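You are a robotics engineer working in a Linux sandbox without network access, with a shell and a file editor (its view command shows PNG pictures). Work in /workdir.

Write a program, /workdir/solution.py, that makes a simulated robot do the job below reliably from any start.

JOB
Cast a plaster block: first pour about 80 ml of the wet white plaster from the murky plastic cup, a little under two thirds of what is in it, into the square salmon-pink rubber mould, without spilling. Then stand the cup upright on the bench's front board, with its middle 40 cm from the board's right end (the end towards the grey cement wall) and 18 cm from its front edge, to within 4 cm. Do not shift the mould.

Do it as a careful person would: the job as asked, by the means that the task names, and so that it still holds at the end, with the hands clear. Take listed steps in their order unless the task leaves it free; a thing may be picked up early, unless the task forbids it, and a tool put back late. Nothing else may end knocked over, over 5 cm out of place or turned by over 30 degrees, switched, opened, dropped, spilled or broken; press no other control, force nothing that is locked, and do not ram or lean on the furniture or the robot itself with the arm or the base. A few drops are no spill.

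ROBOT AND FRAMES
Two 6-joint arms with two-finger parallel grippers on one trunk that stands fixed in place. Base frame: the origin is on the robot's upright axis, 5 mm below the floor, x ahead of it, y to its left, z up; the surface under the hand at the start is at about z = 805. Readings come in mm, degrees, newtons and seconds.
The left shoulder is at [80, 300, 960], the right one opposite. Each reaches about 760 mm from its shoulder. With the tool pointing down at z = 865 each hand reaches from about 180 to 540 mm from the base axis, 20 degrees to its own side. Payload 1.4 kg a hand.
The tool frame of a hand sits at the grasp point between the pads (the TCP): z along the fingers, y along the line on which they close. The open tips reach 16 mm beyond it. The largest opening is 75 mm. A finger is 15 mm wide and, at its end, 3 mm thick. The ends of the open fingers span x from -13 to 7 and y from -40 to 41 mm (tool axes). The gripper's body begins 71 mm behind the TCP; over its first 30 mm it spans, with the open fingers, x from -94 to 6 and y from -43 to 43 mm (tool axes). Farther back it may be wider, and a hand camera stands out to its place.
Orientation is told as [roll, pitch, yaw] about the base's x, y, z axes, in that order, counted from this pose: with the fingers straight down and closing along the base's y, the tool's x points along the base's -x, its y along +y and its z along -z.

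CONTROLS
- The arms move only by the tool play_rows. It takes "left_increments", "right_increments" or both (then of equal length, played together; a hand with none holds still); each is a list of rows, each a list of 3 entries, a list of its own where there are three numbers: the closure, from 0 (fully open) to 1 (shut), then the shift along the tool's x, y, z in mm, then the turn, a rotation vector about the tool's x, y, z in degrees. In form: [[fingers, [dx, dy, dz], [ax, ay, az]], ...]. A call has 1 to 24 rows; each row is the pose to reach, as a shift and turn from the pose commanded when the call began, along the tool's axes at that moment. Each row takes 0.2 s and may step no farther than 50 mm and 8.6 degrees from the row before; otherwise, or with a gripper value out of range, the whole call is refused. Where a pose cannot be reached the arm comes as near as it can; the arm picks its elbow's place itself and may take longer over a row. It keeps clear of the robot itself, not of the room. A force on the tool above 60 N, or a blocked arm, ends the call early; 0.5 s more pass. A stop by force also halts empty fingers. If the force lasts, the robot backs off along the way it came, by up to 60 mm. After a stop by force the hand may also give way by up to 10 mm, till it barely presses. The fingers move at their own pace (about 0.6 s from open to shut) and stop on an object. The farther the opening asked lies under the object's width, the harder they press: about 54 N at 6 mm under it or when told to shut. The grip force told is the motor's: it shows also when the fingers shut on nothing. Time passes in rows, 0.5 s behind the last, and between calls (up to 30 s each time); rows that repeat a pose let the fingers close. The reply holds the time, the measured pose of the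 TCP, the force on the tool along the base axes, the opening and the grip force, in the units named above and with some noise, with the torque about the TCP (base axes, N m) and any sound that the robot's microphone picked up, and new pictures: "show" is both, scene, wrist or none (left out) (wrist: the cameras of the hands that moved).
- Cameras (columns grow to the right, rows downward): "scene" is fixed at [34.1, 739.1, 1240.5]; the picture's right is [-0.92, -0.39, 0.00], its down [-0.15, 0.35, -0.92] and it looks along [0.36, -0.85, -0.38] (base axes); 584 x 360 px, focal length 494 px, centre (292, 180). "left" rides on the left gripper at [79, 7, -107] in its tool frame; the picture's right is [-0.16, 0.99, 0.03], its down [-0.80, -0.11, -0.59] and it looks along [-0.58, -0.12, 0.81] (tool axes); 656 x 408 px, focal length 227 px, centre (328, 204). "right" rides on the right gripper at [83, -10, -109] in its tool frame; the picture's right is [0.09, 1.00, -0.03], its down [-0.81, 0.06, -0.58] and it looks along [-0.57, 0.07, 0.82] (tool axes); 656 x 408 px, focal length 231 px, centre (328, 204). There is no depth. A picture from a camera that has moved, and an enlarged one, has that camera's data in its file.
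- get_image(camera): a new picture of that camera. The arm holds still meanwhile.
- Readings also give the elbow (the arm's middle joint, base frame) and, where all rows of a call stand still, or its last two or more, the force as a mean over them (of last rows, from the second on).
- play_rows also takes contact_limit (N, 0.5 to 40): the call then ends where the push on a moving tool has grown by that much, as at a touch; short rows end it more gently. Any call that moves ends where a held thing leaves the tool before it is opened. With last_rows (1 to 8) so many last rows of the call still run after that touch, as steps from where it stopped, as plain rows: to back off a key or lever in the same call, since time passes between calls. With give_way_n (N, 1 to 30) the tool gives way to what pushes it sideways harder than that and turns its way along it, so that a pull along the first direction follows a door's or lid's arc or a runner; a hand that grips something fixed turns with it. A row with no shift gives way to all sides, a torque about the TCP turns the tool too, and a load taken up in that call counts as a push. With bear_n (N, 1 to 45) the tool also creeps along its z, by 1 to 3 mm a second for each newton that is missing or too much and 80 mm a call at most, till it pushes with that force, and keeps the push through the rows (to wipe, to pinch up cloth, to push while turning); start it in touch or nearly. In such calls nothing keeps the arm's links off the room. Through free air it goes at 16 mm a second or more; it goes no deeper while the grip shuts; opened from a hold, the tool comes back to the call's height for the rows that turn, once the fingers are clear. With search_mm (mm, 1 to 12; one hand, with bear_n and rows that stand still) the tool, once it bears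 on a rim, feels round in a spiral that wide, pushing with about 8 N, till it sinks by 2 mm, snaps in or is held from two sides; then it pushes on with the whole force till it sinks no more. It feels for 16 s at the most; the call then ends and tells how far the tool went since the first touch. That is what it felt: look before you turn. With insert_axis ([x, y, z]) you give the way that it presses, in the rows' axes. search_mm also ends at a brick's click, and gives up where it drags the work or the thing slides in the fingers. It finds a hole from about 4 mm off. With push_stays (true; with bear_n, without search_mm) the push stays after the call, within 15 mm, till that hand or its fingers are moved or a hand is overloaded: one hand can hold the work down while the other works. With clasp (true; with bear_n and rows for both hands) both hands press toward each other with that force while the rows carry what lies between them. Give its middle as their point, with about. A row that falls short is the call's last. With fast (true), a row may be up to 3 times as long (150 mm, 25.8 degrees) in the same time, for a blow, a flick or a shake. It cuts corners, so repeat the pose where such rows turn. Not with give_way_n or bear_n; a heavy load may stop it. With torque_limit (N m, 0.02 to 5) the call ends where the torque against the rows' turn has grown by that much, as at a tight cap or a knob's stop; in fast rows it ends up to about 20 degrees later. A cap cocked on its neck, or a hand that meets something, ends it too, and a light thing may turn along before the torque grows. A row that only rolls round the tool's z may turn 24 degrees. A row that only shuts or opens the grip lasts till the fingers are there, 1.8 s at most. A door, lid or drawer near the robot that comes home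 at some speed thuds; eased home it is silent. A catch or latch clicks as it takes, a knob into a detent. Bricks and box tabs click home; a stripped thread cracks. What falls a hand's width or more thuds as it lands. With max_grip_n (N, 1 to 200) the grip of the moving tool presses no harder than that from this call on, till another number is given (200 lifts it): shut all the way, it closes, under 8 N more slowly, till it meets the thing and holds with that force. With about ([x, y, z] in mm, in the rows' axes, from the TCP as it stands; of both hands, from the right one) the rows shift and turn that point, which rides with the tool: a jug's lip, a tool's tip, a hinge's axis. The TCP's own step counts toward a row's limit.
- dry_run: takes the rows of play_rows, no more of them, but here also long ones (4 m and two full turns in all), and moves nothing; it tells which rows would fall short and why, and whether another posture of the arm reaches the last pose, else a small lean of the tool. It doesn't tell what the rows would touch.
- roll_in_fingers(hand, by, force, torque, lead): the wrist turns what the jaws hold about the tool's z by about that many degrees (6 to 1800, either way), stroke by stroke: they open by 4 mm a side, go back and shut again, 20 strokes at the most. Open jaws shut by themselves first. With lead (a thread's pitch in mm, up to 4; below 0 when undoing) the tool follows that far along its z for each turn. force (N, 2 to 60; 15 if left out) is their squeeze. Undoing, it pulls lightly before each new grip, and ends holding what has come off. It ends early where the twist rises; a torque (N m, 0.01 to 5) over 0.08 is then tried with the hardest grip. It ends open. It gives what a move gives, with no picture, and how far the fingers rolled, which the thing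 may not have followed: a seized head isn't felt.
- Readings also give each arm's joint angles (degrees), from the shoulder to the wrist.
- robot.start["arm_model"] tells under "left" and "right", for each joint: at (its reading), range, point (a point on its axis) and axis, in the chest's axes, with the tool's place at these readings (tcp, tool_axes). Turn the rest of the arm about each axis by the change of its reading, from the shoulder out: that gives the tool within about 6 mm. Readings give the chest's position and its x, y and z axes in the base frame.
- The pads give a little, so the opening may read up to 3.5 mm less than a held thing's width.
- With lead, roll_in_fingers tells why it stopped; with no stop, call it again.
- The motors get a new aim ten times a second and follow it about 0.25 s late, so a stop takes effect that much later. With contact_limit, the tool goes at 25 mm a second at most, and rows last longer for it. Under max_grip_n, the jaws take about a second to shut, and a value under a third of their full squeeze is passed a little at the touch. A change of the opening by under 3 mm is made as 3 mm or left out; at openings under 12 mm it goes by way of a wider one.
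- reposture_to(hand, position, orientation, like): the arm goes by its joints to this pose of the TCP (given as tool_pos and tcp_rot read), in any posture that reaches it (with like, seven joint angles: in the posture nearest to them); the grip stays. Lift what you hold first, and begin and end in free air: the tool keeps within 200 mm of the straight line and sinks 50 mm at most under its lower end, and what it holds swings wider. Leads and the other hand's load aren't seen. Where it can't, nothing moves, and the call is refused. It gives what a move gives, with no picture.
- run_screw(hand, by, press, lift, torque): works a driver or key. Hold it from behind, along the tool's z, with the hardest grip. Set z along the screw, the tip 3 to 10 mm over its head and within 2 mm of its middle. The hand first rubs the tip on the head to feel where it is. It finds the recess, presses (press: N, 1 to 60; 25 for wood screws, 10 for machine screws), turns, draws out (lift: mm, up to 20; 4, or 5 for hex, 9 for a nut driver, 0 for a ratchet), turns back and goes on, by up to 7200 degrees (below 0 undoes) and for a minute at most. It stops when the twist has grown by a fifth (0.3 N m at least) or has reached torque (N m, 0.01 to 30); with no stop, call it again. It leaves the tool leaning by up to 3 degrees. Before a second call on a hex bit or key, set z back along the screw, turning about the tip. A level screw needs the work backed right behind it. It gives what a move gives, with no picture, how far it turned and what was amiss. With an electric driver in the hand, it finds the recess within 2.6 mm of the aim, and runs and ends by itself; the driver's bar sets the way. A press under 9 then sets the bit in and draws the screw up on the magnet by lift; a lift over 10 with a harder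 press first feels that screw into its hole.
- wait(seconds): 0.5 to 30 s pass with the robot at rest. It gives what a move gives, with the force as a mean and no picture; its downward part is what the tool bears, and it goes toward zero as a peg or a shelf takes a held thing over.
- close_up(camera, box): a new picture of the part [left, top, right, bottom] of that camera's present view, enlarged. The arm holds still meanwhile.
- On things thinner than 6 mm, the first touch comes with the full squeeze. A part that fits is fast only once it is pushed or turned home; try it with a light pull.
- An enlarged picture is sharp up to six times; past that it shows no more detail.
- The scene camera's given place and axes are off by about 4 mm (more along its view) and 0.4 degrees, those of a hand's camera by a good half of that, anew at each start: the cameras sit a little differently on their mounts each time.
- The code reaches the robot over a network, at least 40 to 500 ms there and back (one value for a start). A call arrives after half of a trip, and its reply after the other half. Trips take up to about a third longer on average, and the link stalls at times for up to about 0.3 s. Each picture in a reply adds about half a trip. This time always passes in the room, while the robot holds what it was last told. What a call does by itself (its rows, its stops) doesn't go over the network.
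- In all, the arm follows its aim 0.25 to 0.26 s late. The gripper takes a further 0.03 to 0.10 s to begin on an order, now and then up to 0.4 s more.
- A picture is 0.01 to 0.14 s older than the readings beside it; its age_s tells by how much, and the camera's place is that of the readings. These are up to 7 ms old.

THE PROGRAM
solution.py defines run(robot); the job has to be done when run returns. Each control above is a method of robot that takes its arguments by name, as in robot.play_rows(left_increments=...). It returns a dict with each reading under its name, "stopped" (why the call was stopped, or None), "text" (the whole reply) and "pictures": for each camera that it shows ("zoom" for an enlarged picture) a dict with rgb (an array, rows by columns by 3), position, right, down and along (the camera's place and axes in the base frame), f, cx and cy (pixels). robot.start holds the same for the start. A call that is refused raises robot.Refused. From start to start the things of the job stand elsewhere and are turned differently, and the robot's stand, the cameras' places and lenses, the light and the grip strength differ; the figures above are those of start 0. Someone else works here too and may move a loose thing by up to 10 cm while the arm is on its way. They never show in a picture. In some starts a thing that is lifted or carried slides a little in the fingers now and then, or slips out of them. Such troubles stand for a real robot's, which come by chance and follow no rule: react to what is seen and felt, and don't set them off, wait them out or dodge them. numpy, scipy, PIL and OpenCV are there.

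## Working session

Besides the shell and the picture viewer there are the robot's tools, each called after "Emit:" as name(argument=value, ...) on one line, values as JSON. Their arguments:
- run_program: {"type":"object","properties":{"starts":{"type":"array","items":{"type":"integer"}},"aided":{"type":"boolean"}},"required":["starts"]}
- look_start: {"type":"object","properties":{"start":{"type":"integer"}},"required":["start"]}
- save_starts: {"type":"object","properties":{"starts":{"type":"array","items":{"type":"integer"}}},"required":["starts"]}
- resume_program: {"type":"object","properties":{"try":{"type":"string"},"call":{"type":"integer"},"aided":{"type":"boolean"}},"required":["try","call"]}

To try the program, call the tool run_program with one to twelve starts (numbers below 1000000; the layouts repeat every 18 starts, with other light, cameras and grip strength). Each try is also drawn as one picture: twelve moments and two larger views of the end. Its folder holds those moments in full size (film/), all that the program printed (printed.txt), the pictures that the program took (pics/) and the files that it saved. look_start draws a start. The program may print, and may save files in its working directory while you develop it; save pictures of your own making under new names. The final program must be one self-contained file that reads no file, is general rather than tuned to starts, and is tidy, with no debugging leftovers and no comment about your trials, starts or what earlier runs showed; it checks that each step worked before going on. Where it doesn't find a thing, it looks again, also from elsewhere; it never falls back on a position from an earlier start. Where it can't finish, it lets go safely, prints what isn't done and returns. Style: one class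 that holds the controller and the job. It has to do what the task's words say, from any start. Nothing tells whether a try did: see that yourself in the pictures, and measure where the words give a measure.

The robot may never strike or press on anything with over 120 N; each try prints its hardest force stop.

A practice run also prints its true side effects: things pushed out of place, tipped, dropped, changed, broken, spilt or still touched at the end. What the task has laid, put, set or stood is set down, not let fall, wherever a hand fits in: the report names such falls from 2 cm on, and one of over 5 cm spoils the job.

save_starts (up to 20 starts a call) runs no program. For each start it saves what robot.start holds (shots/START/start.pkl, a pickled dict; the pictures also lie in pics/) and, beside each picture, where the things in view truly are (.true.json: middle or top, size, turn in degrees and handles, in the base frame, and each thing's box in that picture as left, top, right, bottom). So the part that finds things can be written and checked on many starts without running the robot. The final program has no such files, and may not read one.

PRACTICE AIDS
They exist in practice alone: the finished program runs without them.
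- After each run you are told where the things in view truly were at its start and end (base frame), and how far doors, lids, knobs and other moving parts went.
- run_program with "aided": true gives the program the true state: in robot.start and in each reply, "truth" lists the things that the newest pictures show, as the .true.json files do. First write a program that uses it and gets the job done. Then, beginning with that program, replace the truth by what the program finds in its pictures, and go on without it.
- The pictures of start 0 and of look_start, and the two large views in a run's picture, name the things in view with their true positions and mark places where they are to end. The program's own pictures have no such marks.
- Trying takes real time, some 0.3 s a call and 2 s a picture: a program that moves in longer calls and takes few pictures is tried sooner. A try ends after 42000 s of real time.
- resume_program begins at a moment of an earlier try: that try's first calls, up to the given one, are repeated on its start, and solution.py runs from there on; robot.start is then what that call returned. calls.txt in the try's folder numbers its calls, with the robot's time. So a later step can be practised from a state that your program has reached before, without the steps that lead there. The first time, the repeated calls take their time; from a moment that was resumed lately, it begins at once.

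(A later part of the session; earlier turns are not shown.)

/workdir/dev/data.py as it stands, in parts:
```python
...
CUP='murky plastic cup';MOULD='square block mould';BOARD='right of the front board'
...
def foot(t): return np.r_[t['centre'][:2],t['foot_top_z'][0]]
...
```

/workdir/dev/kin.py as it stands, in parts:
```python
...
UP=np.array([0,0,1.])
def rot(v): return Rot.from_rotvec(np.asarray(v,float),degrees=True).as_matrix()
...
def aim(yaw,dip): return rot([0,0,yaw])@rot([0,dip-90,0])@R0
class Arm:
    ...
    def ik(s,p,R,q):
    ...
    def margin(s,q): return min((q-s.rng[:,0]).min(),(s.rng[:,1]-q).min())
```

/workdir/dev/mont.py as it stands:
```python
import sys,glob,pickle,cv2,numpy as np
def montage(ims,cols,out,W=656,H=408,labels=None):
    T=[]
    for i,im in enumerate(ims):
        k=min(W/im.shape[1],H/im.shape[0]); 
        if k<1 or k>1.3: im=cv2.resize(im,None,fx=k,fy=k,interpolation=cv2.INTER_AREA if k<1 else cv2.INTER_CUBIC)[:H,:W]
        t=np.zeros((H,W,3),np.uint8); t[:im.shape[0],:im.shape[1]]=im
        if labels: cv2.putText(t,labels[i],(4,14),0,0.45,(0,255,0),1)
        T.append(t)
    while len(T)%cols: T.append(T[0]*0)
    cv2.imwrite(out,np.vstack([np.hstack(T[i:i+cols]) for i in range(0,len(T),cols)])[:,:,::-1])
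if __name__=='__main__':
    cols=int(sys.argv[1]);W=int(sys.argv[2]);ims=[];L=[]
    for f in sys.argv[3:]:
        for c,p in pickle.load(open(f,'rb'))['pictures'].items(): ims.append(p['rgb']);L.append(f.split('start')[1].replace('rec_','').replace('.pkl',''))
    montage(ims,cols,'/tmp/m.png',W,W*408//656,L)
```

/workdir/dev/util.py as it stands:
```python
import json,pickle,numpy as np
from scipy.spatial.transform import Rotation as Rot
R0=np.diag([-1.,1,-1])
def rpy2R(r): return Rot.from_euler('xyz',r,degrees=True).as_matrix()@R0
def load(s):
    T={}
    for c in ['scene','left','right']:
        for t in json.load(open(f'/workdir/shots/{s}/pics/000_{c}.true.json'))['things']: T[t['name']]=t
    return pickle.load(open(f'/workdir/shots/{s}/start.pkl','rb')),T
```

View /tmp/m.png

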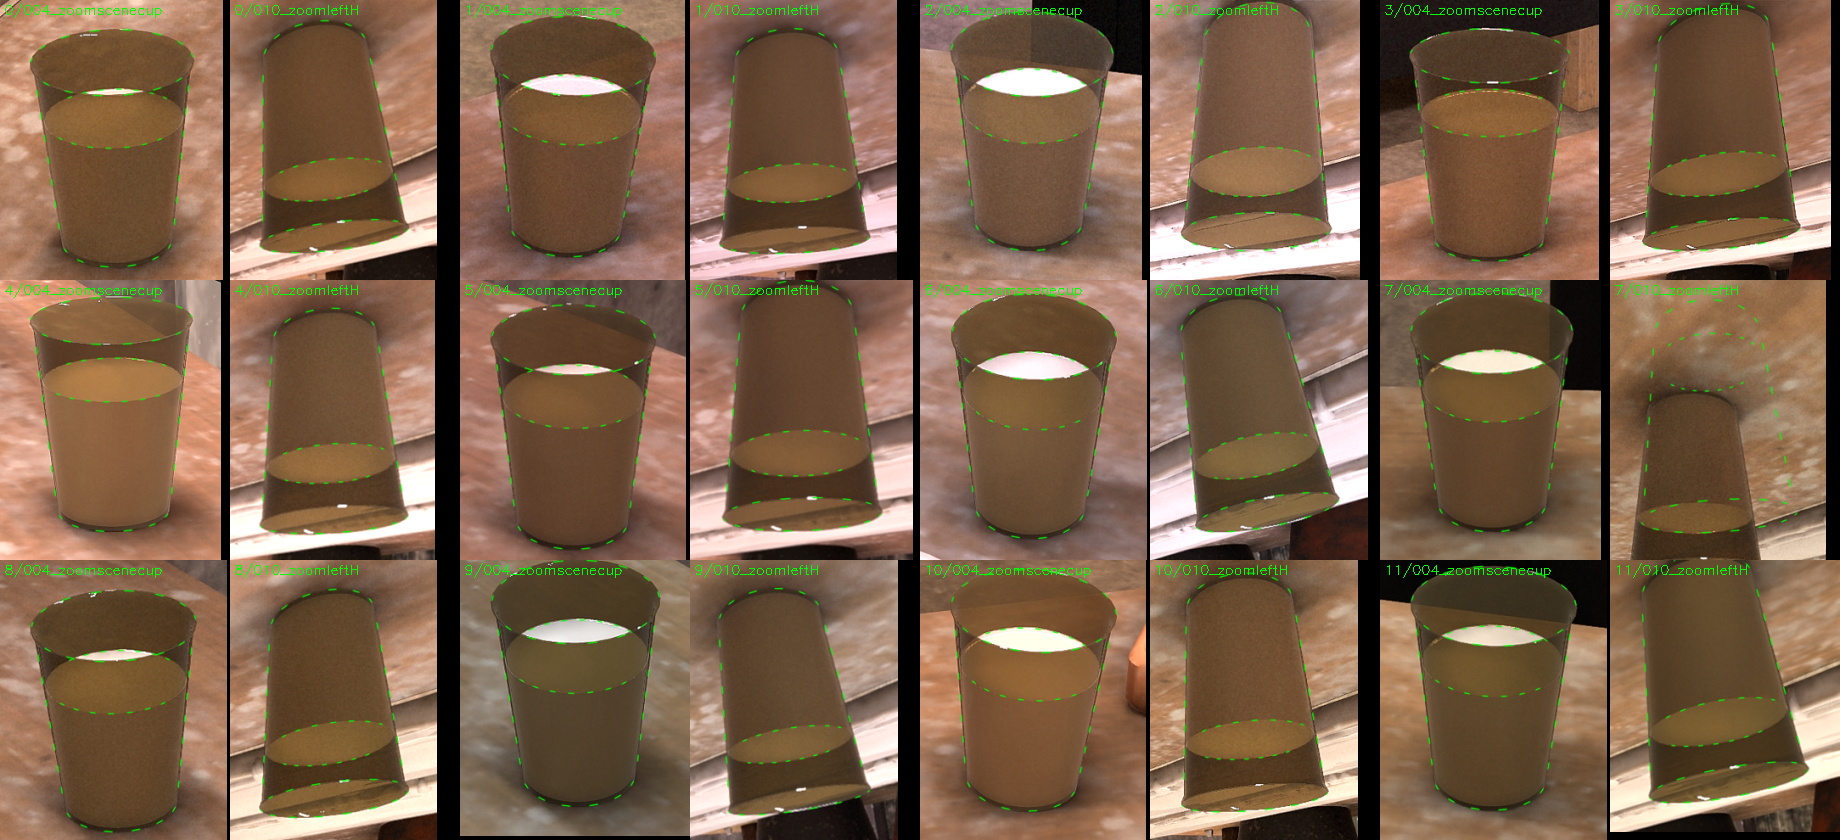

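```bash
cd /workdir/dev; cat > t8.py <<'E'
from data import *
from kin import *
import util
d,T=util.load(0)
A=Arm(d['arm_model']['left'],np.array(d['chest position']));Ar=Arm(d['arm_model']['right'],np.array(d['chest position']))
def m(A,p,R):
    q,e=A.ik(np.array(p,float),R,A.at); return A.margin(q) if e<1 else -e
for p in ([310,-330,995],[310,-330,1020],[260,-300,1020],[370,-380,995]): print(p,m(Ar,p,aim(0,90)))
for p in ([370,190,995],[320,170,1000],[300,60,1010],[300,360,1010]): print(p,m(A,p,aim(0,90)))
print('grip')
for r in (250,300,400,500,600,660,700,730):
    o=[]
    for dy in range(-60,61,15):
        f=rot([0,0,dy])[:,0]
        o.append(min(m(A,np.array([60+r,300,833+u])-b*f,aim(dy,37)) for b,u in((0,0),(75,100),(0,70))))
    print(r,np.round(o))
hull=np.array([(x,y,z) for x in(-80,0) for y in(-62,62) for z in(-55,-85)]+[(x,y,z) for x in(-94,6) for y in(-43,43) for z in(-71,-101)])
for phi in (62,50,42):
  R=aim(0,37);u=rot([0,0,phi])[:,0]
  print('phi',phi,'lowest vs lip',[(t,round((((hull@R.T)-34*u-52*UP)@rot(np.cross(UP,u)*t).T)[:,2].min())) for t in(60,70,76,82)])
  for dy in (0,10,20,30):
    o=[]
    for r in (180,220,260,320,400,480,560):
        Rg=aim(dy,37);u=rot([0,0,dy+phi])[:,0];w=[]
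        for t in (0,30,55,78):
            Q=rot(np.cross(UP,u)*t);lip=np.array([60+r,300,850+85*np.cos(np.radians(t))])
            w.append(m(A,lip-Q@(34*u+52*UP),Q@Rg))
        o.append(min(w))
    print('  ',dy,np.round(o))
E
python3 t8.py; grep -n "^t " ../runs/005_start36/printed.txt | cut -c1-150 | head -50
```

```text
[310, -330, 995] 8.97405892600311
[310, -330, 1020] 3.220407846931124
[260, -300, 1020] 3.2160984086434468
[370, -380, 995] 5.430298265628352
[370, 190, 995] 4.682992511669781
[320, 170, 1000] 6.5262739634192855
[300, 60, 1010] 0.8702072175206297
[300, 360, 1010] 5.630462491329823
grip
250 [ 5. 16.  7.  2. -4.  2.  7. 16.  5.]
300 [17. 25. 16. 11.  9. 11. 16. 25. 17.]
400 [32. 39. 38. 31. 28. 31. 38. 39. 32.]
500 [31. 42. 54. 51. 48. 51. 54. 42. 31.]
600 [ -7.  44.  56.  69.  70.  69.  56.  44. -10.]
660 [-58. -24.  26.  44.  48.  44.  26. -24. -58.]
700 [-92. -56. -35. -29. -13. -30. -34. -56. -92.]
730 [-109.  -81.  -61.  -47.  -42.  -47.  -61.  -81. -109.]
phi 62 lowest vs lip [(60, -10), (70, -7), (76, -11), (82, -16)]
   0 [ 5.  5.  8. 17. 29. 30. 31.]
   10 [ 7.  7. 11. 20. 34. 35. 36.]
   20 [ 7.  9. 14. 24. 40. 43. 44.]
   30 [-3.  2.  7. 19. 36. 45. 44.]
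phi 50 lowest vs lip [(60, 3), (70, 0), (76, -5), (82, -10)]
   0 [  5.   5.   7.  16.  32.  27. -13.]
   10 [ 7.  7. 10. 18. 34. 38. 30.]
   20 [10. 11. 14. 23. 38. 41. 42.]
   30 [13. 16. 20. 28. 44. 46. 47.]
phi 42 lowest vs lip [(60, 12), (70, 5), (76, 1), (82, -4)]
   0 [  4.   4.   7.  15.  22.   8. -35.]
   10 [  7.   6.   9.  18.  33.  25. -16.]
   20 [10. 10. 13. 22. 37. 41. 22.]
   30 [15. 16. 19. 27. 43. 47. 42.]
2:t 1.6 left cmd [396.5 299.5 990. ] err [-1.2  0.  -5.5] [0.  0.9 0. ] F [-2.1, -0.1, -2.1] gap 75.0 0.1 q [0.3, 25.3, 0.0, 72.7, 83.0, 90.4, -0.3] N
3:t 4.4 left cmd [343.7  69.2 918. ] err [ 0.4 -0.6  3.6] [-0.6  0.1 -0. ] F [3.3, -1.0, 2.5] gap 75.0 0.0 q [38.9, -9.1, 0.0, 141.3, -5.5, 89.6, 0.3]
4:t 6.5 left cmd [351.5  62.9 841. ] err [ 0.  -1.   3.4] [-0.5 -0.1 -0. ] F [-0.1, 0.7, 3.0] gap 75.0 0.0 q [39.1, 7.5, 0.0, 148.2, -29.0, 89.7, 0.2]
5:t 9.1 left cmd [397.2  26.6 834.6] err [-1.5 -0.9  2.8] [-0.5 -0.2 -0. ] F [-2.5, 2.1, 1.6] gap 75.0 0.1 q [39.3, 18.9, 0.0, 134.8, -26.8, 90.1, 0.0
6:t 12.2 left cmd [397.2  26.6 834.6] err [-1.1 -0.4  1.9] [-0.4 -0.2  0. ] F [-2.1, 1.7, 1.0] gap 61.0 22.6 q [39.3, 19.1, 0.0, 134.8, -26.9, 90.3, 0
8:t 14.5 left cmd [399.1  25.4 876.1] err [-10.8   8.1 -19.1] [2.2 2.9 0. ] F [0.5, 0.2, -6.1] gap 61.0 22.7 q [39.1, 13.8, 0.0, 131.9, -14.6, 90.0, -
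9:t 16.5 left cmd [408.8  16.9 917.1] err [ -9.7   8.4 -21.6] [2.5 3.3 0.1] F [3.3, -3.5, -5.4] gap 61.0 22.4 q [39.0, 9.9, 0.0, 128.6, -11.0, 89.9, 0
11:t 19.5 left cmd [425.  150.3 909.6] err [ -7.4   1.  -12.3] [ 1.3  2.4 -1. ] F [2.4, -1.7, -2.6] gap 61.0 22.8 q [31.7, 2.4, 0.0, 135.9, -6.3, 117.
13:t 22.8 left cmd [414.6 137.9 908.4] err [-10.7   3.8 -14.6] [ 1.8  2.7 -0.3] F [3.8, -1.3, -2.6] gap 61.0 23.2 q [21.0, 0.1, 0.0, 135.9, -0.4, 91.1
15:t 28.8 left cmd [416.2 131.  911. ] err [-11.1   4.8 -11.5] [ 2.   2.4 -0.2] F [-3.1, 0.0, -2.0] gap 61.0 22.4 q [16.9, 0.9, 0.0, 135.6, -1.4, 80.7
17:t 34.4 left cmd [416.2 129.1 907.5] err [-8.7  4.1 -9.7] [ 1.9  2.  -0. ] F [1.5, -1.1, -1.0] gap 61.0 22.7 q [15.0, 2.6, 0.0, 135.6, -3.2, 75.8, 4
19:t 40.2 left cmd [413.5 128.9 905.2] err [-6.8  3.2 -8. ] [1.7 1.9 0.2] F [1.2, -0.9, 0.7] gap 61.0 23.3 q [12.9, 3.9, 0.0, 136.1, -4.9, 70.5, 47.8]
21:t 46.0 left cmd [411.4 129.4 902.4] err [-5.7  2.2 -7. ] [1.4 1.7 0.2] F [-2.8, -0.5, 1.2] gap 61.0 22.4 q [10.9, 5.6, 0.0, 136.6, -6.8, 65.4, 49.8
23:t 51.6 left cmd [410.5 130.7 900.1] err [-4.   2.  -5.4] [1.2 1.1 0.1] F [0.3, 0.1, 1.8] gap 60.7 22.8 q [8.9, 7.4, 0.0, 137.1, -9.3, 60.7, 51.8] N
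45:t 57.3 left cmd [408.8 131.3 896.9] err [-2.5  2.2 -4.1] [1.  0.7 0.4] F [0.7, -1.1, 1.4] gap 60.7 22.7 q [7.1, 9.6, 0.0, 137.7, -12.0, 56.0, 54.6]
47:t 63.0 left cmd [408.3 132.  894.2] err [-2.6  0.9 -3.4] [1.2 0.8 0.1] F [2.6, 0.5, 1.0] gap 60.7 22.3 q [5.7, 12.1, 0.0, 137.6, -14.1, 51.5, 56.9]
49:t 71.3 left cmd [417.6 157.7 891.2] err [-2.7  0.7 -0.8] [-0.2  0.9 -0. ] F [-1.4, 1.3, 0.9] gap 60.5 21.1 q [30.8, 2.5, 0.0, 137.1, -6.7, 117.4, 2
51:t 74.8 left cmd [466.5 -71.8 893.8] err [-4.2  5.2 -2.4] [0.3 0.8 0.5] F [-5.3, 4.3, -0.1] gap 59.8 23.8 q [42.5, 30.8, 0.0, 100.0, -3.5, 90.6, -0.
52:t 76.3 left cmd [468.  -76.2 855.4] err [-1.9  3.2  1.8] [0.6 0.6 0.5] F [-0.9, 0.6, 1.5] gap 59.8 23.5 q [42.7, 35.8, 0.0, 100.8, -9.5, 90.2, -0.3
53:t 77.6 left cmd [468.  -76.2 851.4] err [-1.6  3.   0.6] [0.7 0.7 0.5] F [-0.3, 0.6, 0.7] gap 59.8 23.9 q [42.7, 36.5, 0.0, 100.9, -10.2, 90.2, -0.
55:t 79.1 left cmd [468.  -76.2 847.4] err [-1.3  2.7  0.5] [0.6 0.6 0.5] F [0.4, 0.9, 0.5] gap 59.8 24.4 q [42.7, 37.1, 0.0, 101.1, -11.1, 90.2, -0.3
57:t 80.6 left cmd [468.  -76.2 843.4] err [-0.7  2.4  1.4] [0.6 0.6 0.5] F [-0.3, -0.8, 0.8] gap 59.8 24.5 q [42.6, 37.6, 0.0, 101.2, -11.7, 90.2, -0
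59:t 82.1 left cmd [468.  -76.2 839.4] err [-1.   2.7  1.2] [0.6 0.6 0.5] F [0.6, -0.2, 1.7] gap 59.8 24.3 q [42.6, 38.0, 0.0, 101.5, -12.4, 90.2, -0.
61:t 83.6 left cmd [468.  -76.2 835.4] err [-0.6  1.8  2. ] [0.3 0.3 0.4] F [0.6, -0.8, 1.3] gap 59.8 24.7 q [42.7, 38.5, 0.0, 101.9, -13.7, 90.1, -0.
63:t 85.1 left cmd [468.  -76.2 831.4] err [1.1 0.2 5.7] [-0.2 -0.1  0.4] F [-0.3, 1.1, 2.2] gap 59.8 24.7 q [42.6, 38.8, 0.0, 102.0, -14.8, 90.1, -0.
65:t 86.7 left cmd [468.  -76.2 827.4] err [ 2.3 -1.3  9.9] [-0.6 -0.5  0.3] F [-0.8, 0.3, 2.5] gap 59.8 24.0 q [42.7, 39.1, 0.0, 102.0, -15.6, 90.0, 
67:t 88.8 left cmd [468.  -76.2 827.4] err [ 2.2 -1.2  9.5] [-0.7 -0.4  0.2] F [-0.5, -0.1, 3.1] gap 74.8 0.0 q [42.6, 39.1, 0.0, 102.1, -15.8, 89.7, 
68:t 91.1 left cmd [410.  -22.4 833.5] err [-0.1  0.8 -5. ] [ 0.3  0.4 -0.1] F [3.2, -2.7, -1.8] gap 74.8 0.1 q [42.6, 27.1, 0.0, 123.2, -22.0, 89.9, 
69:t 93.0 left cmd [397.5 -10.1 955. ] err [-0.3  1.9 -7. ] [ 0.6  0.4 -0.3] F [2.1, -0.1, -3.2] gap 74.8 0.0 q [42.3, 8.4, 0.0, 116.6, 2.7, 89.7, -0.
```

```bash
cd /workdir/dev; python3 -c "
from data import *
import util
o=[]
for s in list(range(36))+[1000,5003,54321,200001,777777,999999]:
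    d,T=util.load(s);b=T[BOARD]
    g=np.array(b['top'])+rot([0,0,b['yaw']])@[-130.5,40,0]
    o.append([s,s%18,*g,np.hypot(g[0]-60,g[1]-300),*foot(T[CUP])[:2],*foot(T[MOULD])[:2],b['yaw']])
o=np.array(o).round().astype(int);print(o[np.argsort(o[:,1],kind='stable')])
"
```

```text
[[     0      0    464    -71    805    548    398     25    434    204    -86]
 [    18      0    464    -71    805    548    398     25    434    204    -86]
 [     1      1    514    -80    795    592    445    -17    424    237    -89]
 [    19      1    514    -80    795    592    445    -17    424    237    -89]
 [     2      2    466   -124    797    588    422    -48    492    201    -96]
 [    20      2    466   -124    797    588    422    -48    492    201    -96]
 [     3      3    460    -98    798    564    362     24    493    315    -93]
 [    21      3    460    -98    798    564    362     24    493    315    -93]
 [200001      3    460    -98    798    564    362     24    493    315    -93]
 [     4      4    462   -165    809    615    424    -27    478    215    -96]
 [    22      4    462   -165    809    615    424    -27    478    215    -96]
 [     5      5    500    -50    802    562    473     54    389    205    -87]
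 [    23      5    500    -50    802    562    473     54    389    205    -87]
 [     6      6    463    -32    808    522    473    148    323    284    -84]
 [    24      6    463    -32    808    522    473    148    323    284    -84]
 [     7      7    502   -148    795    630    415   -101    464    239    -90]
 [    25      7    502   -148    795    630    415   -101    464    239    -90]
 [     8      8    520   -150    794    643    505    -52    534    203    -94]
 [    26      8    520   -150    794    643    505    -52    534    204    -94]
 [     9      9    496    -64    797    568    464     72    456    324    -88]
 [    27      9    496    -64    797    568    464     72    456    324    -88]
 [999999      9    496    -64    797    568    464     72    456    324    -88]
 [    10     10    441    -92    808    546    404     30    346    181    -89]
 [    28     10    441    -92    808    546    404     30    346    181    -89]
 [  1000     10    441    -92    808    546    404     30    346    181    -89]
 [    11     11    473    -91    794    569    420    118    419    274    -85]
 [    29     11    473    -91    794    569    420    118    419    274    -85]
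 [    12     12    438   -112    792    559    424     15    362    186    -94]
 [    30     12    438   -112    792    559    424     15    362    186    -94]
 [    13     13    493   -113    795    599    398    -75    447    176    -84]
 [    31     13    493   -113    795    599    398    -75    447    176    -84]
 [    14     14    457    -59    809    535    376     57    385    262    -84]
 [    32     14    457    -59    809    535    376     57    385    262    -84]
 [    15     15    506    -62    795    574    454      6    427    227    -83]
 [    33     15    506    -62    795    574    454      6    427    227    -83]
 [ 54321     15    506    -62    795    574    454      6    427    227    -83]
 [777777     15    506    -62    795    574    454      6    427    227    -83]
 [    16     16    492    -62    802    564    428      2    446    214    -85]
 [    34     16    492    -62    802    564    428      2    446    214    -85]
 [    17     17    509    -64    797    578    418     82    382    252    -85]
 [    35     17    509    -64    797    578    418     82    382    252    -85]
 [  5003     17    509    -64    797    578    418     82    382    252    -85]]
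```

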